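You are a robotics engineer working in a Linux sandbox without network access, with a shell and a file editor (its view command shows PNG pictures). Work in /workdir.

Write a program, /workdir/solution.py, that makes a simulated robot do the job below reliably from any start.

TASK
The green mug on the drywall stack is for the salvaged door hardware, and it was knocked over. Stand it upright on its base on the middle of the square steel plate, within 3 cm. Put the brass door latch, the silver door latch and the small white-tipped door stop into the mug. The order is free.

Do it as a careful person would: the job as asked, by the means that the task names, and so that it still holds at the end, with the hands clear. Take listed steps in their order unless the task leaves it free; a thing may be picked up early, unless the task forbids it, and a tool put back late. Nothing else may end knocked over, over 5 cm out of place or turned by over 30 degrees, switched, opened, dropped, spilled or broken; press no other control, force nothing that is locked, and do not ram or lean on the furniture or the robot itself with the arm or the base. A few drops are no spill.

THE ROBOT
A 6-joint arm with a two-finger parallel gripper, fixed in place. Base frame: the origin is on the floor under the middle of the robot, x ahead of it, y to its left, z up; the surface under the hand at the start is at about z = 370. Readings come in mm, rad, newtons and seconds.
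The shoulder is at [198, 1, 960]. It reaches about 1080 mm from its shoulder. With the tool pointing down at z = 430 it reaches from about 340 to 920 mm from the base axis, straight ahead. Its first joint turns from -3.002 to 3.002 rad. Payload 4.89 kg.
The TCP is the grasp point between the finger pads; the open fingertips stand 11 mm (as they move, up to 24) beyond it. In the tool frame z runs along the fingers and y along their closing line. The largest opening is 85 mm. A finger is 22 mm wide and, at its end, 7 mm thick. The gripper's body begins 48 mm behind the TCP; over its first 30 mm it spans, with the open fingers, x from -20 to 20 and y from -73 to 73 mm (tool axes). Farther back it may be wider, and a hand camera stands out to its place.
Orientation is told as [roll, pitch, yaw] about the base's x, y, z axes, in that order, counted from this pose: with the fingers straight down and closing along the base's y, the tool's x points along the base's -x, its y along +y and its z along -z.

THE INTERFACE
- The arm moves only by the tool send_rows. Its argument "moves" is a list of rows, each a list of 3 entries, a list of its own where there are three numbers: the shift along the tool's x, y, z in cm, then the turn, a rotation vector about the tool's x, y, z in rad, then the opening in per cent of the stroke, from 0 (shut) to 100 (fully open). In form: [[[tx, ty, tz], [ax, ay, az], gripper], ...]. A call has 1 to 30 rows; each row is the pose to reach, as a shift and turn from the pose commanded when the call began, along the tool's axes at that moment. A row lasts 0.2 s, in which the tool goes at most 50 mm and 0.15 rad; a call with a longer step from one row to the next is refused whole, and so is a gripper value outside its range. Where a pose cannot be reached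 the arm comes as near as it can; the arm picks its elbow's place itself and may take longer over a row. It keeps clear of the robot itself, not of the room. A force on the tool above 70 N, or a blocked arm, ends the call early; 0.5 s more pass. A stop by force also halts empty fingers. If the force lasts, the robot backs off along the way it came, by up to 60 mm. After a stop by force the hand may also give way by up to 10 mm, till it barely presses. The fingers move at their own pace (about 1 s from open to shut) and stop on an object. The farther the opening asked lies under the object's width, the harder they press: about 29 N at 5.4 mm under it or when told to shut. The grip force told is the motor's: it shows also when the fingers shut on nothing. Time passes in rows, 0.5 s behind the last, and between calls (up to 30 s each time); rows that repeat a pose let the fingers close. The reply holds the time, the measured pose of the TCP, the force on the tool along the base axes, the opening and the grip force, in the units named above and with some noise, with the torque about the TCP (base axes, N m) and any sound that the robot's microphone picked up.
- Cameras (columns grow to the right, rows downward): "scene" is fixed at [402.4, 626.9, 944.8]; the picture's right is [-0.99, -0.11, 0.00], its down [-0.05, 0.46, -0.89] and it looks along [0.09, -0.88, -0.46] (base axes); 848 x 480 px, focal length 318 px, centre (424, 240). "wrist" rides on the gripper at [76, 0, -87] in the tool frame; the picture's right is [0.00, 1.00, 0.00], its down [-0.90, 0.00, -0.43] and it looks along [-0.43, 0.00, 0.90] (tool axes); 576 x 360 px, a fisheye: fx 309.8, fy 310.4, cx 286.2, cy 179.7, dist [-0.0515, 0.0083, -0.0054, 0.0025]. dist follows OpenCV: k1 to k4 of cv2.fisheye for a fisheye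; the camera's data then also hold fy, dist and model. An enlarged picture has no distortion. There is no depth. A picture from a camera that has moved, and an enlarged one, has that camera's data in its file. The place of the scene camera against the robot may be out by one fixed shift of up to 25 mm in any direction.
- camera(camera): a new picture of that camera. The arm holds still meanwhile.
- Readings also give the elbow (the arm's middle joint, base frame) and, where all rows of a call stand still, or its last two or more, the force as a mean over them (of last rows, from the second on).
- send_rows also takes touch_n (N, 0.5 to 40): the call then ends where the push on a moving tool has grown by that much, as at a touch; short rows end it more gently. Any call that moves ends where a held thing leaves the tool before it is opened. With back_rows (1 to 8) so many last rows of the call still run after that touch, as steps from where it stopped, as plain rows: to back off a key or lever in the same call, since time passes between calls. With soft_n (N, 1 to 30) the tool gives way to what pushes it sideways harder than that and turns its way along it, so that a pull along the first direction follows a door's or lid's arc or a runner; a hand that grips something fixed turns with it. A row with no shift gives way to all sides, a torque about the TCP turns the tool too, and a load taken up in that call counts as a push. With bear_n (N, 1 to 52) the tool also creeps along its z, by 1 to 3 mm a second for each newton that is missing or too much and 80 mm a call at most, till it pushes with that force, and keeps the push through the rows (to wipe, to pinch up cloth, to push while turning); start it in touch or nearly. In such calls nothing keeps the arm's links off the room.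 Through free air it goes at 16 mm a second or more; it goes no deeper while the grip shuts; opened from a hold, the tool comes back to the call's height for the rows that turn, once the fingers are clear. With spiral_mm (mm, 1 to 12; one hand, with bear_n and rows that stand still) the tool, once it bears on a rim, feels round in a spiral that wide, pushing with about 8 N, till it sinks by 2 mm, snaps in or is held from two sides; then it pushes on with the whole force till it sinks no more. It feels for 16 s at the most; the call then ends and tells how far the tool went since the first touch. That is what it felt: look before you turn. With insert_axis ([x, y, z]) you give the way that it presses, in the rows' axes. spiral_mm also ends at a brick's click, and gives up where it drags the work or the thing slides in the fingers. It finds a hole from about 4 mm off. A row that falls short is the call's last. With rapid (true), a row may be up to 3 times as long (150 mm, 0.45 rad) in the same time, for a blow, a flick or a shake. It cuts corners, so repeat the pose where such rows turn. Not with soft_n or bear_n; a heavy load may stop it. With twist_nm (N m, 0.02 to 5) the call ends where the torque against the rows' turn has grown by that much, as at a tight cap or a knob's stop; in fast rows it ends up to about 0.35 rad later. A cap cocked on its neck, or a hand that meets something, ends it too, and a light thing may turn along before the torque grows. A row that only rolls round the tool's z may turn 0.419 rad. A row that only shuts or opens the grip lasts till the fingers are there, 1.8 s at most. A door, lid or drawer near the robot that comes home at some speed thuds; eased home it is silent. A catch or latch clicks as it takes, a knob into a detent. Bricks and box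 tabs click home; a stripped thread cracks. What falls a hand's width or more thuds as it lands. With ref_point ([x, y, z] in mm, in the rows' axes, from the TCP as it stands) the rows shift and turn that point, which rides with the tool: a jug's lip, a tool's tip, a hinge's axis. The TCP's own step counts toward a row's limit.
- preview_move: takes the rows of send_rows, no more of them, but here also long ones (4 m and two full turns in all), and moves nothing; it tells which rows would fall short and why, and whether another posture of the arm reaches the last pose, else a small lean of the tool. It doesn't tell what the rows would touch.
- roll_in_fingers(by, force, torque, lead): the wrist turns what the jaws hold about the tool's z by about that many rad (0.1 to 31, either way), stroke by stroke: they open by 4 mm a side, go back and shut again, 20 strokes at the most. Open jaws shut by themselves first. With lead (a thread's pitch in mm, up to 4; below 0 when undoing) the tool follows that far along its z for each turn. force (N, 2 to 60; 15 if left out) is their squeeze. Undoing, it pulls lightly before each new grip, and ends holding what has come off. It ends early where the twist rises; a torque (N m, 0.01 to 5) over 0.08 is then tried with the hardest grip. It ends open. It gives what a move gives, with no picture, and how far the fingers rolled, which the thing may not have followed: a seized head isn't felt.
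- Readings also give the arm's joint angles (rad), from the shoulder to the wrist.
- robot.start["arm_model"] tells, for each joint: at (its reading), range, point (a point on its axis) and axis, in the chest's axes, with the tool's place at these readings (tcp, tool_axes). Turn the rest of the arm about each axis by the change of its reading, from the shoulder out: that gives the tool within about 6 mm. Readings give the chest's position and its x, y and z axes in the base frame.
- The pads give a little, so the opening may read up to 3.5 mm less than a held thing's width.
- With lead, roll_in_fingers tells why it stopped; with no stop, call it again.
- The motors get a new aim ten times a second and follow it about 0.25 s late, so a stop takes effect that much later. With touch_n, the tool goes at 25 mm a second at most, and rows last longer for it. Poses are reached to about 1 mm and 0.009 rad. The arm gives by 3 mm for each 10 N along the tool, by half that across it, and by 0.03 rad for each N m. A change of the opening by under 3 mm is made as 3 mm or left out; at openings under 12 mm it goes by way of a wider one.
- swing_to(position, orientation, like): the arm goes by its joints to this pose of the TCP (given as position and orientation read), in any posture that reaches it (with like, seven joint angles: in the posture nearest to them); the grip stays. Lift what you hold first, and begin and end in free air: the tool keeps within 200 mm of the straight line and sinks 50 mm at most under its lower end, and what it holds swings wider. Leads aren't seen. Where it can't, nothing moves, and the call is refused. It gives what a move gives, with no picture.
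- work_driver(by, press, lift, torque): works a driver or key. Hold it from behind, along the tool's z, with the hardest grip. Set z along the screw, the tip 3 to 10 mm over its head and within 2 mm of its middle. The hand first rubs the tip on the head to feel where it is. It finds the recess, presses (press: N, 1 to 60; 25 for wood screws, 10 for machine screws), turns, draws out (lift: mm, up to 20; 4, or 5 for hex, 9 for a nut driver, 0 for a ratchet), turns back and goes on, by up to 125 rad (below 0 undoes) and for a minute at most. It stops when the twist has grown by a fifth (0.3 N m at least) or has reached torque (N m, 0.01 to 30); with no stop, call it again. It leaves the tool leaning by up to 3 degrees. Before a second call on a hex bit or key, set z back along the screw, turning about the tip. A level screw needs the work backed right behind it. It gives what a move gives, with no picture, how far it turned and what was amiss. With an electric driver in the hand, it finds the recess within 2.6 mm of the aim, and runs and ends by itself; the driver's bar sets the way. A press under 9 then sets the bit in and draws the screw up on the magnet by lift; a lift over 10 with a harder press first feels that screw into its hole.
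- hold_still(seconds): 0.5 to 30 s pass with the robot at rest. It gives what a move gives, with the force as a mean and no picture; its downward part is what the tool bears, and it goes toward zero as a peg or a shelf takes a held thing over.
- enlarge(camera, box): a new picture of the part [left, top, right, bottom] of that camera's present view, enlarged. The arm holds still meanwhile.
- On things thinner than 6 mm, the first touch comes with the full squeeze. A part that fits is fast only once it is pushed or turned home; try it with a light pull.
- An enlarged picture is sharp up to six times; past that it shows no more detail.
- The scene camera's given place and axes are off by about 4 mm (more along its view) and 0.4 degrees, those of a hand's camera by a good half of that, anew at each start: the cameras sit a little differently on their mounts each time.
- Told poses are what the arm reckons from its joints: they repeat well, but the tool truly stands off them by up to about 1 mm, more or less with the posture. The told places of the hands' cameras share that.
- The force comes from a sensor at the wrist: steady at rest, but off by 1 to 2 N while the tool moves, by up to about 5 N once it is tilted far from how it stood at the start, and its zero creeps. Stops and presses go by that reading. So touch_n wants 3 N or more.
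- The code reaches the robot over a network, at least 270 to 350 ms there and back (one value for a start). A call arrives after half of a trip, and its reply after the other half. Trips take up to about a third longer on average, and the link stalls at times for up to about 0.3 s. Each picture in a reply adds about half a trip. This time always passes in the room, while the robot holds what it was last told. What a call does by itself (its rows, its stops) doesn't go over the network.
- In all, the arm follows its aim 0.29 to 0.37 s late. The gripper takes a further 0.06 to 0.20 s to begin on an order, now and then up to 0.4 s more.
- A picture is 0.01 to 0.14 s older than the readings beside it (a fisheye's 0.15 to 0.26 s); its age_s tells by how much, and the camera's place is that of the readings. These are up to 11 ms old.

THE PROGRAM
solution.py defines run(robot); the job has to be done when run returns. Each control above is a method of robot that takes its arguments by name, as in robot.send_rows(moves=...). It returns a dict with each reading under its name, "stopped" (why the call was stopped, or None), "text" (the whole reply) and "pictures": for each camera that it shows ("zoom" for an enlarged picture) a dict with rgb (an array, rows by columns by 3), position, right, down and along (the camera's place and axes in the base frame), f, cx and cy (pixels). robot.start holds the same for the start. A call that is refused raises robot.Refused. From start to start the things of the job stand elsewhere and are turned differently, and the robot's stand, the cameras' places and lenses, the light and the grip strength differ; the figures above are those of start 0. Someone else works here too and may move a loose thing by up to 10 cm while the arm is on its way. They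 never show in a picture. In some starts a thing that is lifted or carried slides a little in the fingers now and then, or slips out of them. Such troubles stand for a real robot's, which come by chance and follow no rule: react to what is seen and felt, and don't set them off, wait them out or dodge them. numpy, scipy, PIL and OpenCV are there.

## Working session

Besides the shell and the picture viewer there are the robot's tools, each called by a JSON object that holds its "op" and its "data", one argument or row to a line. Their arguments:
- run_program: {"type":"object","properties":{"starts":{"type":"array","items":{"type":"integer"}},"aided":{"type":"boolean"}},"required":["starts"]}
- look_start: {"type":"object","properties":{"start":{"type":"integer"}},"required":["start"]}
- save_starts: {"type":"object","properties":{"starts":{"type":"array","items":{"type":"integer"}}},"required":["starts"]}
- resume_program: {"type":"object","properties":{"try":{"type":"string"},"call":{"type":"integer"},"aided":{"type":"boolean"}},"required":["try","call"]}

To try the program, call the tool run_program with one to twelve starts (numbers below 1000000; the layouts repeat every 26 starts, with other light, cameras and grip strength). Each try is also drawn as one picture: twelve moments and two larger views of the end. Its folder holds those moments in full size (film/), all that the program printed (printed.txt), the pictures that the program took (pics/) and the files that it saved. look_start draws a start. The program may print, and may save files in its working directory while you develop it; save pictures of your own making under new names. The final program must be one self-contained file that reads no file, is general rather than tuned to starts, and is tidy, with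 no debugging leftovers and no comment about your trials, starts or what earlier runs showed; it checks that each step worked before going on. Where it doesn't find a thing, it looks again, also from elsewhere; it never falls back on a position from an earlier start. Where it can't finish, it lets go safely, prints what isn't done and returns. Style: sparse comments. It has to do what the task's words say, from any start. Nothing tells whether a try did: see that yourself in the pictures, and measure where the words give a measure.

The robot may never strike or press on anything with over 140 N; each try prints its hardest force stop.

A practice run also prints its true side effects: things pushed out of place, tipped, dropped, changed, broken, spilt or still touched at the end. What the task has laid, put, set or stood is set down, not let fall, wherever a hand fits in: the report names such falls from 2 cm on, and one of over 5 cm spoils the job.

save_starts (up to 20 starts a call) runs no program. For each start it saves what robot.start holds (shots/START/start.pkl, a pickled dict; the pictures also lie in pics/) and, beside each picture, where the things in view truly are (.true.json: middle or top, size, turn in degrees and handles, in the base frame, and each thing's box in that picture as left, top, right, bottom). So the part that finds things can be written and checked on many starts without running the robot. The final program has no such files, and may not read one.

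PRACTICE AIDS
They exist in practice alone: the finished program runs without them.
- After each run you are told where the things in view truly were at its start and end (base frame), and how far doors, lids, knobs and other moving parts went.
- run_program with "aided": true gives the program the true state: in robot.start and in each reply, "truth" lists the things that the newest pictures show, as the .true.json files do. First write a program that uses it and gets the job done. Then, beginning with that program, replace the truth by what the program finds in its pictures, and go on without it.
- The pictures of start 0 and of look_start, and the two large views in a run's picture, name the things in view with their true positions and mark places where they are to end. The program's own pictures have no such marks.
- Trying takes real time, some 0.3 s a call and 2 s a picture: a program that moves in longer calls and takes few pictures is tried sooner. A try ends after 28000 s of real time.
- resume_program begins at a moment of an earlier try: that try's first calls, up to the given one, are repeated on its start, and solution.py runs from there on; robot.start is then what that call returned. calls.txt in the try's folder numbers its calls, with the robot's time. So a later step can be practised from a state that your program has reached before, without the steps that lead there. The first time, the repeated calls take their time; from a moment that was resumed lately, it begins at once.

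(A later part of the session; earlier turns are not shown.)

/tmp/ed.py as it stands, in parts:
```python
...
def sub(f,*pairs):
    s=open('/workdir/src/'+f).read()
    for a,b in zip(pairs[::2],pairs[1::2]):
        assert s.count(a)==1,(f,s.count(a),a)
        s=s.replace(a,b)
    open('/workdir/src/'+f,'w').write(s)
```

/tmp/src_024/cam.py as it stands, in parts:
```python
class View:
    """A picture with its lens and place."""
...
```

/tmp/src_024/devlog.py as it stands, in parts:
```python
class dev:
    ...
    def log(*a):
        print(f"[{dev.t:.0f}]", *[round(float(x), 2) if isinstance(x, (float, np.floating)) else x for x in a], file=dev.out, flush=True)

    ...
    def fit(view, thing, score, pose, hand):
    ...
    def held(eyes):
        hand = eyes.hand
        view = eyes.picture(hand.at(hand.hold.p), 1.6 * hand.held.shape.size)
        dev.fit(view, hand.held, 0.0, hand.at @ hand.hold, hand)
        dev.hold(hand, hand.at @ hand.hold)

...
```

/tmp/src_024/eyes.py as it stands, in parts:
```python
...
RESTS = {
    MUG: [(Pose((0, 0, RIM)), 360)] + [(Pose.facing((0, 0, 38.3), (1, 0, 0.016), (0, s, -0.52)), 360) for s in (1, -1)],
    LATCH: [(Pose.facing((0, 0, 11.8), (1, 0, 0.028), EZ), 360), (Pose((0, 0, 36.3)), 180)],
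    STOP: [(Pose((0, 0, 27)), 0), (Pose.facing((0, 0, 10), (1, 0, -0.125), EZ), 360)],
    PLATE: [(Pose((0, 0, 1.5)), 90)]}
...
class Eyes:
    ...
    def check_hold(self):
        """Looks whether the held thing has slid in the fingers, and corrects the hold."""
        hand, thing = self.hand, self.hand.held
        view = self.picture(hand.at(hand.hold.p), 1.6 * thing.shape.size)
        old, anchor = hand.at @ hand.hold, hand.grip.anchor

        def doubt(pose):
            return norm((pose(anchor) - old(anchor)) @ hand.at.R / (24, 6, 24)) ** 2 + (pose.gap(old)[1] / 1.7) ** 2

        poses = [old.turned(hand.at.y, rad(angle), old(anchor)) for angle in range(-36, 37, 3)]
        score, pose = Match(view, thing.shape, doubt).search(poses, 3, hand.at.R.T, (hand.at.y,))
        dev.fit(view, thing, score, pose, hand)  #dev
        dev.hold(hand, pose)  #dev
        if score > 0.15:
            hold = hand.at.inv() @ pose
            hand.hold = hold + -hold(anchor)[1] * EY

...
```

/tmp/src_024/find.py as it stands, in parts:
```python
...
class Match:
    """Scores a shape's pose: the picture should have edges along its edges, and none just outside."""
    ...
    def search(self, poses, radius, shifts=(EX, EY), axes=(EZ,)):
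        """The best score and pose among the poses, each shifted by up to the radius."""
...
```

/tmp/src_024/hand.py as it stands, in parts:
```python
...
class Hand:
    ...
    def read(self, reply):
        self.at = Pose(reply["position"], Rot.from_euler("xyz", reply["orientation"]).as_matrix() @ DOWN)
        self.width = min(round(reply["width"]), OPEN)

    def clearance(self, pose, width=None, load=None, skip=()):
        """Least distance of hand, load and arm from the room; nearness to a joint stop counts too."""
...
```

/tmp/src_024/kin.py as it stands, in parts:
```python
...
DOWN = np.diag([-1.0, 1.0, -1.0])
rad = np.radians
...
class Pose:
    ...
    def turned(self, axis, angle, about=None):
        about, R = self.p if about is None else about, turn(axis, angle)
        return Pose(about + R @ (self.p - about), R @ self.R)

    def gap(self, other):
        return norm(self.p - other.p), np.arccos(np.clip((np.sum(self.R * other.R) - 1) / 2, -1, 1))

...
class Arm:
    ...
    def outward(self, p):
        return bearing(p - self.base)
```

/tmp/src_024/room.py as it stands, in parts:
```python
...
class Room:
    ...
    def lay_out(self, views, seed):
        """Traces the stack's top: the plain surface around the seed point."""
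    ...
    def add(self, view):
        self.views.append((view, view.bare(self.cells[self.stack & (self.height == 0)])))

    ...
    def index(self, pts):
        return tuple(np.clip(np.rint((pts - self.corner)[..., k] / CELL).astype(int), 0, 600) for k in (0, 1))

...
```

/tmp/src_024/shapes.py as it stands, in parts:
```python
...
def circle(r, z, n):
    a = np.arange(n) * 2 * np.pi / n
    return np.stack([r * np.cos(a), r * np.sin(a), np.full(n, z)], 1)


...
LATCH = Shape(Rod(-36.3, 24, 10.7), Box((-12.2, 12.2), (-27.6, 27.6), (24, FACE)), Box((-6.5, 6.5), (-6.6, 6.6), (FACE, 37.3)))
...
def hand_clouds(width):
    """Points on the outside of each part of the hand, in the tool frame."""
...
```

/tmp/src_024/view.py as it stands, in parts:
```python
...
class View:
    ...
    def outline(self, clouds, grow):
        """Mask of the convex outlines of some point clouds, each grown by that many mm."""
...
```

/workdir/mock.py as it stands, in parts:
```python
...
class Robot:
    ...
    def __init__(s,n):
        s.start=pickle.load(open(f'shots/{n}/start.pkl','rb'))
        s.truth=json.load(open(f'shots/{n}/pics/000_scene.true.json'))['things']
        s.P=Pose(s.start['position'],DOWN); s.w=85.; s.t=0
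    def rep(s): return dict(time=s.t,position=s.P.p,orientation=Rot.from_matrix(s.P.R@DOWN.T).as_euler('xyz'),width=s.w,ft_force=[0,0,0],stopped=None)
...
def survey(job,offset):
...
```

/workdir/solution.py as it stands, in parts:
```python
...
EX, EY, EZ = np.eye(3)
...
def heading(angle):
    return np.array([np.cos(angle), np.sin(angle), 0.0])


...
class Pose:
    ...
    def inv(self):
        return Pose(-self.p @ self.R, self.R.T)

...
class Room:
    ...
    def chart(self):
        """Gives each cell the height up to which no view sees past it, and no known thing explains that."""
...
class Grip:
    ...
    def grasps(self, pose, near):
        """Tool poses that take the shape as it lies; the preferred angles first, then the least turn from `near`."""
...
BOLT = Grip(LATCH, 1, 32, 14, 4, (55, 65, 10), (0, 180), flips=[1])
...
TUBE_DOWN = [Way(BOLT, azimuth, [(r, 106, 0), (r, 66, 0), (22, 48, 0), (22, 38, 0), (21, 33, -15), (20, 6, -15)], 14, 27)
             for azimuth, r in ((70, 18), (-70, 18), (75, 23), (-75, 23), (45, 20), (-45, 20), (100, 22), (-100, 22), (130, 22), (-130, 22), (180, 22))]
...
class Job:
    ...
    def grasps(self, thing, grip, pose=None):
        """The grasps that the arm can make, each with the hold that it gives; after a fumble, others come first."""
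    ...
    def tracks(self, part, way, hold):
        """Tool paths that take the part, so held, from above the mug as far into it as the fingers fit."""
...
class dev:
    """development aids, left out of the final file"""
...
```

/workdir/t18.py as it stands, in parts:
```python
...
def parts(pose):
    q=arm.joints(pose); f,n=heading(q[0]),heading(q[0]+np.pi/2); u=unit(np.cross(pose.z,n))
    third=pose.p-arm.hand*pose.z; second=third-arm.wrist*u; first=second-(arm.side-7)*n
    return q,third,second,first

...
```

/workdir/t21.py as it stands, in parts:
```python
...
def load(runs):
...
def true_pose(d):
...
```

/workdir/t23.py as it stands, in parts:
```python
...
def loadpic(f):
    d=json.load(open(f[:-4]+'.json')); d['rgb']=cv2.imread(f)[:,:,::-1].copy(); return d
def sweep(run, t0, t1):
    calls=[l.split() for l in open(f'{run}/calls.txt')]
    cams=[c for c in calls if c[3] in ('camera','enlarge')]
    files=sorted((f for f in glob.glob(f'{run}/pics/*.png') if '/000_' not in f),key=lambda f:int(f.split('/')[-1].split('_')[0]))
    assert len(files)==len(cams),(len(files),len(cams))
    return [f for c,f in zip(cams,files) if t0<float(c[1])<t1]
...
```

View /workdir/pics/g.jpg

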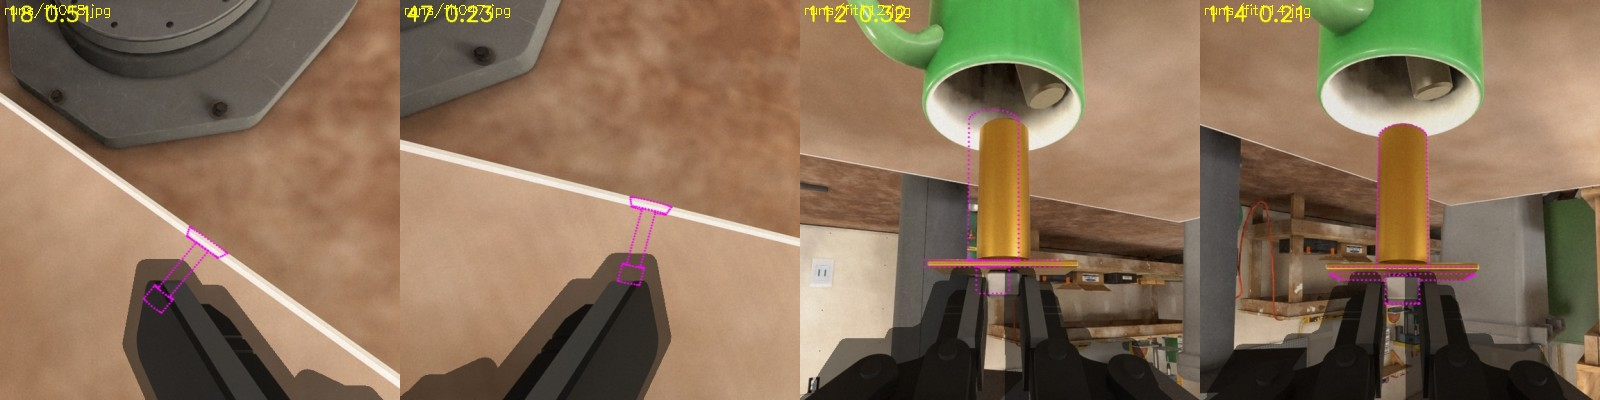

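```bash
cd /workdir; cat t25.py | head -60; cat > t31.py <<'E'
import re,glob,numpy as np
for f in sorted(glob.glob('runs/02[0-4]_start*/log.txt'))+sorted(glob.glob('runs/019_start*/printed.txt')):
    L=open(f).read().split('\n')
    for a,b in zip(L,L[1:]):
        m=re.match(r'\[(\d+)\] +fit(\d+) door latch HELD (\S+) \[.*?\] z \S+/(\d+) err \[(.*?)\] yaw \S+ tilt (\d+)',a)
        if m and float(m[3])!=0:
            k=re.search(r'seen-assumed \[(.*?)\] (\S+) true-assumed \[(.*?)\] assumed tilt (\d+)',b)
            seen,ang,true,at=np.array(k[1].split(),float),float(k[2]),np.array(k[3].split(),float),int(k[4])
            fold=lambda t:min(t,180-t)
            tt=abs(90-int(m[6]))
            if ang>3.5 or np.hypot(true[0],true[2])>4.5 or abs(tt-fold(at))>3:
                print(f.split('/')[1],m[2],m[3],'seen',seen,ang,'true',true,'lean assumed',fold(at),'seen',fold(int(m[4])),'true',tt)
E
python3 t31.py; cat runs/02[0-4]_start*/log.txt runs/019_start*/printed.txt | grep -c "latch HELD 0\.[1-9]"
```

```text
from t21 import *
import solution as S
def check(d, shape, sx=32., sa=2.):
    at, old = d['A'], d['A'] @ d['H']
    pads = old(d['anchor'])
    def doubt(pose):
        return np.sum(((pose(d['anchor']) - pads) @ at.R / (sx, 6, sx)) ** 2) + (pose.gap(old)[1] / sa) ** 2
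    poses = [old.turned(at.y, rad(a), pads) for a in range(-36, 37, 3)]
    return Match(d['view'], shape, doubt).search(poses, 3, at.R.T, (at.y,))
if __name__ == '__main__':
    data = [d for d in load(sorted(glob.glob('runs/019*'))) if d['shape'] is LATCH and d['truth'] and abs(d['anchor'][2]) > 20]
    shapes = {'now': LATCH,
      'r11': Shape(Rod(-36.5, 24, 10.9), Box((-12.4, 12.4), (-27.9, 27.9), (24, 26.5)), Box((-6.7, 6.7), (-6.8, 6.8), (26.5, 37.3))),
      'r10.8': Shape(Rod(-36.3, 24, 10.8), Box((-12.2, 12.2), (-27.7, 27.7), (24, 26.5)), Box((-6.5, 6.5), (-6.6, 6.6), (26.5, 37.3)))}
    for name, shape in shapes.items():
      for sx, sa in ((32, 2), (20, 1.5)):
        for sel in (1, -1):
            errs = []
            for d in data:
                if d['anchor'][2] * sel < 0: continue
                tp, a = true_pose(d); old = d['A'] @ d['H']
                foot = np.array([0, 0, -36.3 * sel])
                s, p = check(d, shape, sx, sa)
                errs.append([*((p(foot) - tp(foot)) @ old.R), *((old(foot) - tp(foot)) @ old.R), s * 10])
            errs = np.array(errs)
            print(name, sx, 'BOLT' if sel > 0 else 'END ', len(errs), 'seen mean', errs[:, :3].mean(0), 'sd', errs[:, :3].std(0), 'max', abs(errs[:, 0]).max().round(1), '| assumed mean', errs[:, 3:6].mean(0), 'sd', errs[:, 3:6].std(0), 'score', errs[:, 6].mean().round(1))
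021_start15 47 0.49 seen [-0.5  1.1  2.8] 3.98 true [-0.6  1.1  1.8] lean assumed 14 seen 10 true 11
021_start21 22 0.49 seen [0.1 2.5 3. ] 2.7 true [-0.2  0.2  1.5] lean assumed 14 seen 11 true 10
021_start24 25 0.69 seen [-3.3  1.1  1.9] 2.76 true [-1.8 -0.1  1. ] lean assumed 14 seen 11 true 10
021_start25 32 0.58 seen [-0.4  1.8  1.3] 2.32 true [-1.4  0.   0.2] lean assumed 14 seen 12 true 10
024_start29 30 0.54 seen [-0.7  0.8  3.1] 4.87 true [-2.4  0.2  2.4] lean assumed 0 seen 5 true 3
024_start31 35 0.48 seen [1.4 1.2 1.1] 3.77 true [0.2 0.9 0. ] lean assumed 0 seen 3 true 0
024_start33 25 0.58 seen [-2.   0.2  4. ] 7.87 true [-0.6  0.2  3.3] lean assumed 14 seen 6 true 7
024_start43 104 0.41 seen [-4.1  3.2  1.3] 3.67 true [-2.6  1.2  0.8] lean assumed 14 seen 11 true 10
024_start43 112 0.32 seen [ 1.1 -0.4  2.8] 6.31 true [-1.6  0.3  0.7] lean assumed 0 seen 6 true 2
024_start43 114 0.21 seen [-4.3  3.5  1.9] 7.63 true [-3.8  0.3 -0.7] lean assumed 0 seen 8 true 11
024_start43 116 0.55 seen [ 4.  0. -0.] 1.29 true [ 3.7 -0.4 -2.7] lean assumed 0 seen 1 true 1
024_start43 118 0.42 seen [-0.9  1.8  4.4] 4.02 true [-1.3 -0.2  2.2] lean assumed 0 seen 4 true 3
024_start43 132 0.7 seen [-0.7  0.5  6.9] 4.08 true [-1.8 -0.2  3.7] lean assumed 0 seen 4 true 5
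019_start11 33 0.41 seen [-0.2  2.2  4.2] 2.29 true [ 0.  -0.2  3.4] lean assumed 14 seen 11 true 10
019_start3 57 0.48 seen [-0.2  1.9  3.4] 3.94 true [-0.8 -0.5  2.4] lean assumed 14 seen 10 true 10
019_start6 31 0.56 seen [ 3.3  0.4 -1. ] 4.36 true [ 0.2 -0.6 -0.1] lean assumed 0 seen 4 true 0
019_start7 23 0.59 seen [ 3.6  0.2 -0.4] 5.58 true [-1.8  0.4  1.1] lean assumed 0 seen 6 true 0
019_start9 70 0.54 seen [-3.7  2.2  4. ] 3.53 true [-2.  -0.4  4.2] lean assumed 14 seen 11 true 10
86
```

```bash
cd /workdir; cat > t32.py <<'E'
import re,glob,numpy as np
np.set_printoptions(precision=1,suppress=True)
for f in sorted(glob.glob('runs/02[14]_start*/log.txt')):
    t=open(f).read()
    e=np.array([np.array(m.split(),float)[:2] for m in re.findall(r'door \w+  0\.[3-9]\d* \[.*?\] z \S+ err \[(.*?)\]',t)])
    y=[float(m.split()[1]) for m in re.findall(r'latch HELD 0\.[1-9].*\n.*seen-assumed \[(.*?)\]',t)]
    print(f.split('/')[1],t.split('\n')[0][4:],'bias',e.mean(0),'sd',e.std(0),'held y',y)
E
python3 t32.py; cat > t33.py <<'E'
from t23 import *
pic=loadpic('runs/024_start43/pics/000_wrist.png') if glob.glob('runs/024_start43/pics/000_wrist.png') else None
print(glob.glob('runs/024_start43/pics/00*')[:6])
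E
python3 t33.py
```

```text
021_start14 lens 0.74 [ 2.1 -1.4 -1.1] bias [ 2.4 -0.3] sd [0.5 0.7] held y [1.3, -0.3]
021_start15 lens 0.75 [ 0.3  1.3 -4.1] bias [ 1.1 -1.8] sd [1.3 0.9] held y [1.1, -0.3]
021_start16 lens 0.73 [ 1.6 -1.6 -0.1] bias [ 0.9 -0.2] sd [1.  0.6] held y [0.6, -0.2]
021_start17 lens 0.69 [ 2.5 -1.6 -4.6] bias [-0.   2.8] sd [1.2 1.6] held y [-1.4, -0.4]
021_start18 lens 0.71 [ 1.8  2.  -0. ] bias [-0.2  1.4] sd [1.7 1.4] held y [3.0, 1.9]
021_start19 lens 0.76 [-3.8 -3.1  1.4] bias [1.8 0.4] sd [0.6 1.6] held y [-0.4, 1.6]
021_start20 lens 0.72 [-0.2 -1.4 -1.1] bias [-1.4  3.1] sd [0.8 0.7] held y [-0.8, 0.8]
021_start21 lens 0.73 [ 1.7  2.2 -2.6] bias [0.9 0.1] sd [1.1 1.1] held y [2.5, 1.3]
021_start22 lens 0.73 [-3.8 -0.1  1. ] bias [ 0.1 -0.7] sd [1.7 1.3] held y [0.5, -0.1, 2.1]
021_start23 lens 0.7 [-1.7  2.5 -0.5] bias [-1.5 -0.3] sd [1.1 0.8] held y [-1.3, -0.0]
021_start24 lens 0.72 [0.5 3.  0.7] bias [ 0.9 -0.3] sd [0.8 0.8] held y [1.1, 0.0]
021_start25 lens 0.74 [0.5 1.5 0.7] bias [1.5 0.3] sd [1.3 1.1] held y [1.8, 1.8]
024_start26 lens 0.69 [ 2.9 -0.5  1.9] bias [1.5 0. ] sd [0.6 0.5] held y [-0.5, 1.3]
024_start27 lens 0.75 [1.  1.8 2. ] bias [ 1.9 -1.3] sd [0.8 1.5] held y [2.7, 0.7]
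024_start28 lens 0.64 [-1.2 -1.8 -2.1] bias [-0.1  0.7] sd [0.9 1. ] held y [-0.1, 0.3]
024_start29 lens 0.72 [1.4 2.6 1.1] bias [1.3 1. ] sd [0.5 0.3] held y [0.9, 0.8]
024_start30 lens 0.7 [-2.1  0.5  2.3] bias [-1.7  0.3] sd [1.2 1.7] held y [-1.4, -0.8]
024_start31 lens 0.69 [ 3.4  0.6 -0.8] bias [ 0.7 -1. ] sd [0.7 0.8] held y [1.3, 1.2]
024_start32 lens 0.69 [ 2.9  1.5 -5.8] bias [0.7 0. ] sd [1.4 0.9] held y [3.2, 1.8]
024_start33 lens 0.75 [-1.1  2.5  0.1] bias [ 0.3 -1.7] sd [1.1 1.2] held y [0.2, 0.6]
024_start34 lens 0.73 [-1.  -1.7  2.7] bias [0.7 1.5] sd [0.3 0.7] held y [0.1, 0.6]
024_start40 lens 0.72 [ 0.2  3.2 -0.6] bias [ 2.9 -0.8] sd [0.6 0.7] held y [2.1, 0.5]
024_start43 lens 0.7 [-2.   2.7  2.2] bias [ 1.5 -0.2] sd [1.  1.1] held y [3.2, -0.4, 3.5, 0.0, 1.8, 0.4, 0.5]
024_start49 lens 0.7 [ 3.8 -0.9 -3.2] bias [1.1 1.6] sd [0.4 0.7] held y [0.7, 0.2]
['runs/024_start43/pics/007_wrist.png', 'runs/024_start43/pics/000_scene.png', 'runs/024_start43/pics/007_wrist.json', 'runs/024_start43/pics/000_wrist.json', 'runs/024_start43/pics/000_scene.json', 'runs/024_start43/pics/000_wrist.png']
```

```bash
cd /workdir; cat t21.py | head -40; cat > t34.py <<'E'
from t21 import *
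def check(d, sy, sx=24., sa=1.7):
    at, old = d['A'], d['A'] @ d['H']
    pads = old(d['anchor'])
    def doubt(pose):
        return np.sum(((pose(d['anchor']) - pads) @ at.R / (sx, sy, sx)) ** 2) + (pose.gap(old)[1] / sa) ** 2
    poses = [old.turned(at.y, rad(a), pads) for a in range(-36, 37, 3)]
    return Match(d['view'], LATCH, doubt).search(poses, 3, at.R.T, (at.y,))
data = [d for d in load(sorted(glob.glob('runs/019*')+glob.glob('runs/02[14]*'))) if d['shape'] is LATCH and d['truth'] and abs(d['anchor'][2]) > 20]
sel=int(sys.argv[1])
for sy,sx,sa in ((6,24,1.7),(12,24,1.7),(12,14,1.0),(20,14,1.0),(12,10,0.7)):
    errs = []
    for d in data:
        if d['anchor'][2] * sel < 0: continue
        tp, a = true_pose(d); old = d['A'] @ d['H']
        foot = np.array([0, 0, -36.3 * sel])
        s, p = check(d, sy,sx,sa)
        errs.append([*((p(foot) - tp(foot)) @ old.R), *((old(foot) - tp(foot)) @ old.R), s * 10])
    errs = np.array(errs)
    print(sy,sx,sa, 'BOLT' if sel > 0 else 'END ', len(errs), 'seen mean', errs[:, :3].mean(0), 'sd', errs[:, :3].std(0), 'worst', np.sort(abs(errs[:, 0]))[-4:], '| assumed sd', errs[:, 3:6].std(0), np.sort(abs(errs[:, 3]))[-4:],'score', np.sort(errs[:, 6])[:3])
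E
python3 t34.py 1 > /tmp/a.txt & python3 t34.py -1 > /tmp/b.txt; wait; cat /tmp/a.txt /tmp/b.txt
```

```text
import pickle, sys, glob
from solution import *
np.set_printoptions(precision=1, suppress=True, linewidth=170)
SH = {'mug': MUG, 'door latch': LATCH, 'door stop': STOP}
def load(runs):
    for run in runs:
        for d in pickle.load(open(f'{run}/held.pkl', 'rb')):
            d['run'] = run
            at, hold = Pose(*d['at']), Pose(*d['hold'])
            view = View(d['pic']); view.pose = Pose(d['eye'], view.pose.R)
            view.open &= ~view.outline([at(c) for c in hand_clouds(d['width'])[:-3]], 2.0)
            d['view'], d['A'], d['H'], d['shape'] = view, at, hold, SH[d['name']]
            yield d
def true_pose(d):
    t, old = d['truth'], d['A'] @ d['H']
    if d['shape'] is LATCH:
        # tilt: angle of the latch's own up (x in my frame) from the vertical
        angles = rad(np.arange(-90, 90, .25))
        cands = [old.turned(d['A'].y, a) for a in angles]
        cost = [min(abs(np.degrees(between(s * c.x, EZ)) - t['tilt']) for s in (1,)) + abs(a) * 2 for c, a in zip(cands, angles)]
        k = int(np.argmin(cost))
        return Pose(t['centre'], cands[k].R), np.degrees(angles[k])
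    return Pose(t['centre'] - 19 * old.x * (d['shape'] is MUG), old.R), 0
def draw(d, poses, name):
    im = d['pic']['rgb'][..., :3].copy(); view = d['view']
    im = cv2.resize(im, None, fx=1.5, fy=1.5, interpolation=cv2.INTER_CUBIC)
    for pose, col in zip(poses, [(255, 0, 255), (0, 255, 255), (255, 255, 0)]):
        for p in (view.project(pose(d['shape'].edges(pose.inv()(view.pose.p), 1.5)[0])) + .5) * 1.5 - .5:
            cv2.circle(im, (int(p[0] * 16), int(p[1] * 16)), 14, col, -1, cv2.LINE_AA, 4)
    cv2.imwrite(name, im[:, :, ::-1])
if __name__ == '__main__':
    for d in load(sys.argv[1:]):
        if d['shape'] is not LATCH or not d['truth']: continue
        tp, a = true_pose(d); old = d['A'] @ d['H']
        m = Match(d['view'], d['shape'])
        sc = [m.score(p, m.edges(p, .6), m.field(.6 * d['view'].scale(p.p))) for p in (old, tp)]
        print(d['n'], 'anchor shift', (tp(d['anchor']) - old(d['anchor'])) @ d['A'].R, 'pivot', a, np.round(sc, 2), 'old x tilt', round(np.degrees(between(old.x, EZ))), d['truth']['tilt'])
        draw(d, [tp], f"pics/h{d['n']:03d}.jpg")
6 24 1.7 BOLT 42 seen mean [-1.3 -0.6 -1.5] sd [1.8 1.  1.1] worst [3.2 3.3 5.1 8.1] | assumed sd [2.1 0.5 1.1] [3.7 4.4 5.3 8.1] score [2.1 3.  3.2]
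12 24 1.7 BOLT 42 seen mean [-1.2 -0.7 -1.5] sd [1.8 1.1 1.1] worst [3.4 3.4 5.1 8.1] | assumed sd [2.1 0.5 1.1] [3.7 4.4 5.3 8.1] score [4.1 4.1 4.2]
12 14 1.0 BOLT 42 seen mean [-1.4 -0.8 -1.4] sd [1.4 1.1 1. ] worst [2.9 3.  3.1 7.7] | assumed sd [2.1 0.5 1.1] [3.7 4.4 5.3 8.1] score [4.  4.1 4.2]
20 14 1.0 BOLT 42 seen mean [-1.4 -0.8 -1.4] sd [1.4 1.1 1. ] worst [3.  3.  3.1 7.7] | assumed sd [2.1 0.5 1.1] [3.7 4.4 5.3 8.1] score [4.1 4.4 4.4]
12 10 0.7 BOLT 42 seen mean [-1.1 -0.7 -1.4] sd [1.9 1.1 1.1] worst [3.  3.1 6.9 7.6] | assumed sd [2.1 0.5 1.1] [3.7 4.4 5.3 8.1] score [4. 4. 4.]
6 24 1.7 END  43 seen mean [-0.4  0.4  0.5] sd [1.4 1.5 1. ] worst [2.4 2.5 2.8 3.6] | assumed sd [2.  0.6 1.4] [4.7 5.2 6.7 6.8] score [4.1 4.1 4.2]
12 24 1.7 END  43 seen mean [-0.4  0.5  0.5] sd [1.4 1.6 1. ] worst [2.4 2.6 2.8 3.5] | assumed sd [2.  0.6 1.4] [4.7 5.2 6.7 6.8] score [4.8 5.2 5.3]
12 14 1.0 END  43 seen mean [-0.1  0.5  0.3] sd [1.5 1.6 1. ] worst [2.4 2.7 3.4 4.6] | assumed sd [2.  0.6 1.4] [4.7 5.2 6.7 6.8] score [4.5 4.9 5. ]
20 14 1.0 END  43 seen mean [-0.1  0.5  0.3] sd [1.6 1.6 0.9] worst [2.6 2.8 3.8 4.7] | assumed sd [2.  0.6 1.4] [4.7 5.2 6.7 6.8] score [4.5 5.1 5.2]
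12 10 0.7 END  43 seen mean [0.2 0.5 0. ] sd [1.9 1.6 1. ] worst [3.1 4.1 5.2 5.4] | assumed sd [2.  0.6 1.4] [4.7 5.2 6.7 6.8] score [4.1 4.9 4.9]
```

```bash
cd /workdir; python3 - <<'E'
from ed import sub
sub('eyes.py','/ (24, 6, 24)) ** 2 + (pose.gap(old)[1] / 1.7) ** 2','/ (18, 12, 18)) ** 2 + (pose.gap(old)[1] / 1.3) ** 2','if score > 0.15:','if score > 0.25:')
E
./build.sh; cat > t35.py <<'E'
import sys; sys.argv=['x']
from mock import *
import solution as S
S.dev.log=lambda *a: None
np.set_printoptions(precision=2,suppress=True)
r=Robot(17); job=Job(r); job.survey(0); room=job.room; arm=job.arm
for t in room.things: t.pose=None
room.stack=room.reach<1300; room.chart()
latch=job.parts[1]; pose=RESTS[LATCH][0][0]+np.array([700,0,370.])
holds=[g.inv()@pose for g in BOLT.grasps(pose,Pose())]
for az in (-40,0,45):
  for reach in (520,560,600,640,680,720,760,800):
    p=arm.base*[1,1,0]+heading(rad(az))*reach+417.5*EZ
    job.mug.pose=Pose(p); job.front=rad(az)+np.pi/2
    out=[]
    for hold in holds[:2]:
        s=''
        for way in TUBE_DOWN[:6]:
            ps=list(job.tracks(latch,way,hold))
            s+=' %4.0f:'%np.degrees(way.azimuth)+''.join(('o' if q[0].z@heading(rad(az))>0 else 'i') for q in ps).ljust(2)
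        out.append(s)
    print(az,reach,' |'.join(out))
E
python3 t35.py
```

```text
1368 solution.py
-40 520    70:o   -70:i    75:    -75:i    45:oi  -45:io |   70:    -70:i    75:    -75:i    45:o   -45:i 
-40 560    70:o   -70:io   75:o   -75:io   45:oi  -45:io |   70:o   -70:i    75:    -75:i    45:o   -45:i 
-40 600    70:o   -70:io   75:o   -75:io   45:oi  -45:io |   70:o   -70:     75:o   -75:     45:o   -45:i 
-40 640    70:o   -70:o    75:o   -75:o    45:o   -45:io |   70:o   -70:     75:o   -75:     45:o   -45:  
-40 680    70:o   -70:o    75:o   -75:o    45:o   -45:o  |   70:o   -70:     75:o   -75:     45:o   -45:  
-40 720    70:o   -70:o    75:o   -75:o    45:o   -45:o  |   70:o   -70:     75:o   -75:     45:o   -45:  
-40 760    70:o   -70:o    75:o   -75:o    45:o   -45:o  |   70:o   -70:     75:o   -75:     45:o   -45:  
-40 800    70:o   -70:o    75:o   -75:o    45:o   -45:o  |   70:o   -70:     75:o   -75:     45:o   -45:  
0 520    70:o   -70:io   75:o   -75:io   45:oi  -45:io |   70:    -70:i    75:    -75:i    45:o   -45:i 
0 560    70:o   -70:io   75:o   -75:io   45:oi  -45:io |   70:o   -70:i    75:    -75:i    45:o   -45:i 
0 600    70:o   -70:io   75:o   -75:io   45:oi  -45:io |   70:o   -70:     75:o   -75:     45:o   -45:i 
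0 640    70:o   -70:o    75:o   -75:o    45:o   -45:io |   70:o   -70:     75:o   -75:     45:o   -45:  
0 680    70:o   -70:o    75:o   -75:o    45:o   -45:o  |   70:o   -70:     75:o   -75:     45:o   -45:  
0 720    70:o   -70:o    75:o   -75:o    45:o   -45:o  |   70:o   -70:     75:o   -75:     45:o   -45:  
0 760    70:o   -70:o    75:o   -75:o    45:o   -45:o  |   70:o   -70:     75:o   -75:     45:o   -45:  
0 800    70:o   -70:o    75:o   -75:o    45:o   -45:o  |   70:o   -70:     75:o   -75:     45:o   -45:  
45 520    70:    -70:io   75:    -75:io   45:oi  -45:io |   70:    -70:i    75:    -75:i    45:o   -45:i 
45 560    70:o   -70:io   75:o   -75:io   45:oi  -45:io |   70:o   -70:i    75:    -75:i    45:o   -45:i 
45 600    70:o   -70:io   75:o   -75:io   45:oi  -45:io |   70:o   -70:     75:o   -75:     45:o   -45:i 
45 640    70:o   -70:o    75:o   -75:o    45:o   -45:io |   70:o   -70:     75:o   -75:     45:o   -45:  
45 680    70:o   -70:o    75:o   -75:o    45:o   -45:o  |   70:o   -70:     75:o   -75:     45:o   -45:  
45 720    70:o   -70:o    75:o   -75:o    45:o   -45:o  |   70:o   -70:     75:o   -75:     45:o   -45:  
45 760    70:o   -70:o    75:o   -75:o    45:o   -45:o  |   70:o   -70:     75:o   -75:     45:o   -45:  
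45 800    70:o   -70:o    75:o   -75:o    45:o   -45:o  |   70:o   -70:     75:o   -75:     45:o   -45:  
```

```bash
cd /workdir; cat > t36.py <<'E'
import sys; sys.argv=['x']
from mock import *
import t23, solution as S
S.dev.log=lambda *a: None
np.set_printoptions(precision=2,suppress=True)
r=Robot(17); job=Job(r); job.survey(0); room=job.room; arm=job.arm; hand=job.hand
for t in room.things: t.pose=None
room.stack=room.reach<1300; room.chart()
latch=job.parts[1]
d=[d for d in pickle.load(open('runs/024_start43/held.pkl','rb')) if d['n']==112][0]
hold=Pose(*d['hold']); print(hold.p,hold.z)
job.mug.pose=Pose((554,-360,417.5)); job.front=arm.outward(job.mug.pose.p)+np.pi/2
def show():
    print([(round(np.degrees(w.azimuth)),[(round(min(hand.clearance(p,14,skip=[job.mug]) for p in q)),q[0].z) for q in job.tracks(latch,w,hold)]) for w in TUBE_DOWN[:4]])
show()
at0=Pose(r.start['position'],DOWN); lens=at0.inv()@View(r.start['pictures']['wrist']).pose
def L(f):
    v=View(t23.loadpic(f)); at=v.pose@lens.inv(); v.open&=~v.outline([at(c) for c in hand_clouds(85)[:-3]],2.0); return v
fs=[f for f in t23.sweep('runs/024_start43',1322,1402) if 'wrist' in f]; print(len(fs))
print([l for l in open('runs/024_start43/log.txt') if 'survey' in l][-2])
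room.lay_out([L(f) for f in fs[:-4]],np.array([550,-360,417.]))
for f in fs[-4:]: room.add(L(f))
room.chart(); show()
im=np.dstack([room.stack*100+(room.height>0)*(50+np.minimum(room.height,100))]*3).astype(np.uint8)
im[...,2][room.sides[6]<0]=255
cv2.circle(im,room.index(job.mug.pose.p)[::-1],10,(0,255,0),1)
cv2.imwrite('pics/g.jpg',cv2.resize(im[270:600,20:500][::-1,::-1],None,fx=2,fy=2))
E
python3 t36.py; grep "fit[0-9]* mug" runs/024_start43/log.txt | awk -F'[][]' '$2>1320 && $2<1700' | cut -c1-110
```

```text
[32.11  0.   41.89] [-0.82 -0.   -0.57]
[(70, [(74, array([ 0.46, -0.68, -0.57]))]), (-70, [(74, array([-0.79,  0.23, -0.57])), (35, array([ 0.79, -0.23, -0.57]))]), (75, [(66, array([ 0.51, -0.64, -0.57]))]), (-75, [(74, array([-0.76,  0.29, -0.57])), (31, array([ 0.76, -0.29, -0.57]))])]
11
[1450] survey [('mug', [553.0, -360.0, 418.0]), ('steel plate', [910.0, -266.0, 372.0]), ('door stop', [373.0, -511.0, 397.0]), ('door latch', [178.0, -572.0, 382.0]), ('door latch', [651.0, -184.0, 382.0])] filled 0

[(70, []), (-70, [(72, array([-0.79,  0.23, -0.57]))]), (75, []), (-75, [(66, array([-0.76,  0.29, -0.57]))])]
[1356]   fit90 mug  0.49 [ 553.1 -360.3  417.5] z 0/0 err [2.6 1.  0.5] yaw 39.0 tilt 0
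[1457]   fit96 mug  0.58 [ 552.9 -360.4  417.5] z 0/0 err [3.1 0.1 0.5] yaw 39.0 tilt 0
[1483]   fit99 mug  0.55 [ 552.4 -360.7  417.5] z 0/0 err [2.1 0.4 0.5] yaw 39.0 tilt 0
[1516]   fit100 mug  0.55 [ 554.2 -358.8  417.5] z 0/0 err [ 3.4 -0.4  0.5] yaw 39.0 tilt 0
[1556]   fit103 mug  0.57 [ 553.7 -358.9  417.5] z 0/0 err [2.4 0.2 0.5] yaw 39.0 tilt 0
[1592]   fit105 mug  0.51 [ 554.6 -360.2  417.5] z 0/0 err [2.1 1.1 0.5] yaw 38.0 tilt 0
[1668]   fit111 mug  0.6 [ 554.1 -359.8  417.5] z 0/0 err [1.8 1.2 0.5] yaw 38.0 tilt 0
[1693]   fit113 mug  0.58 [ 554.2 -360.1  417.5] z 0/0 err [1.9 1.  0.5] yaw 38.0 tilt 0
```

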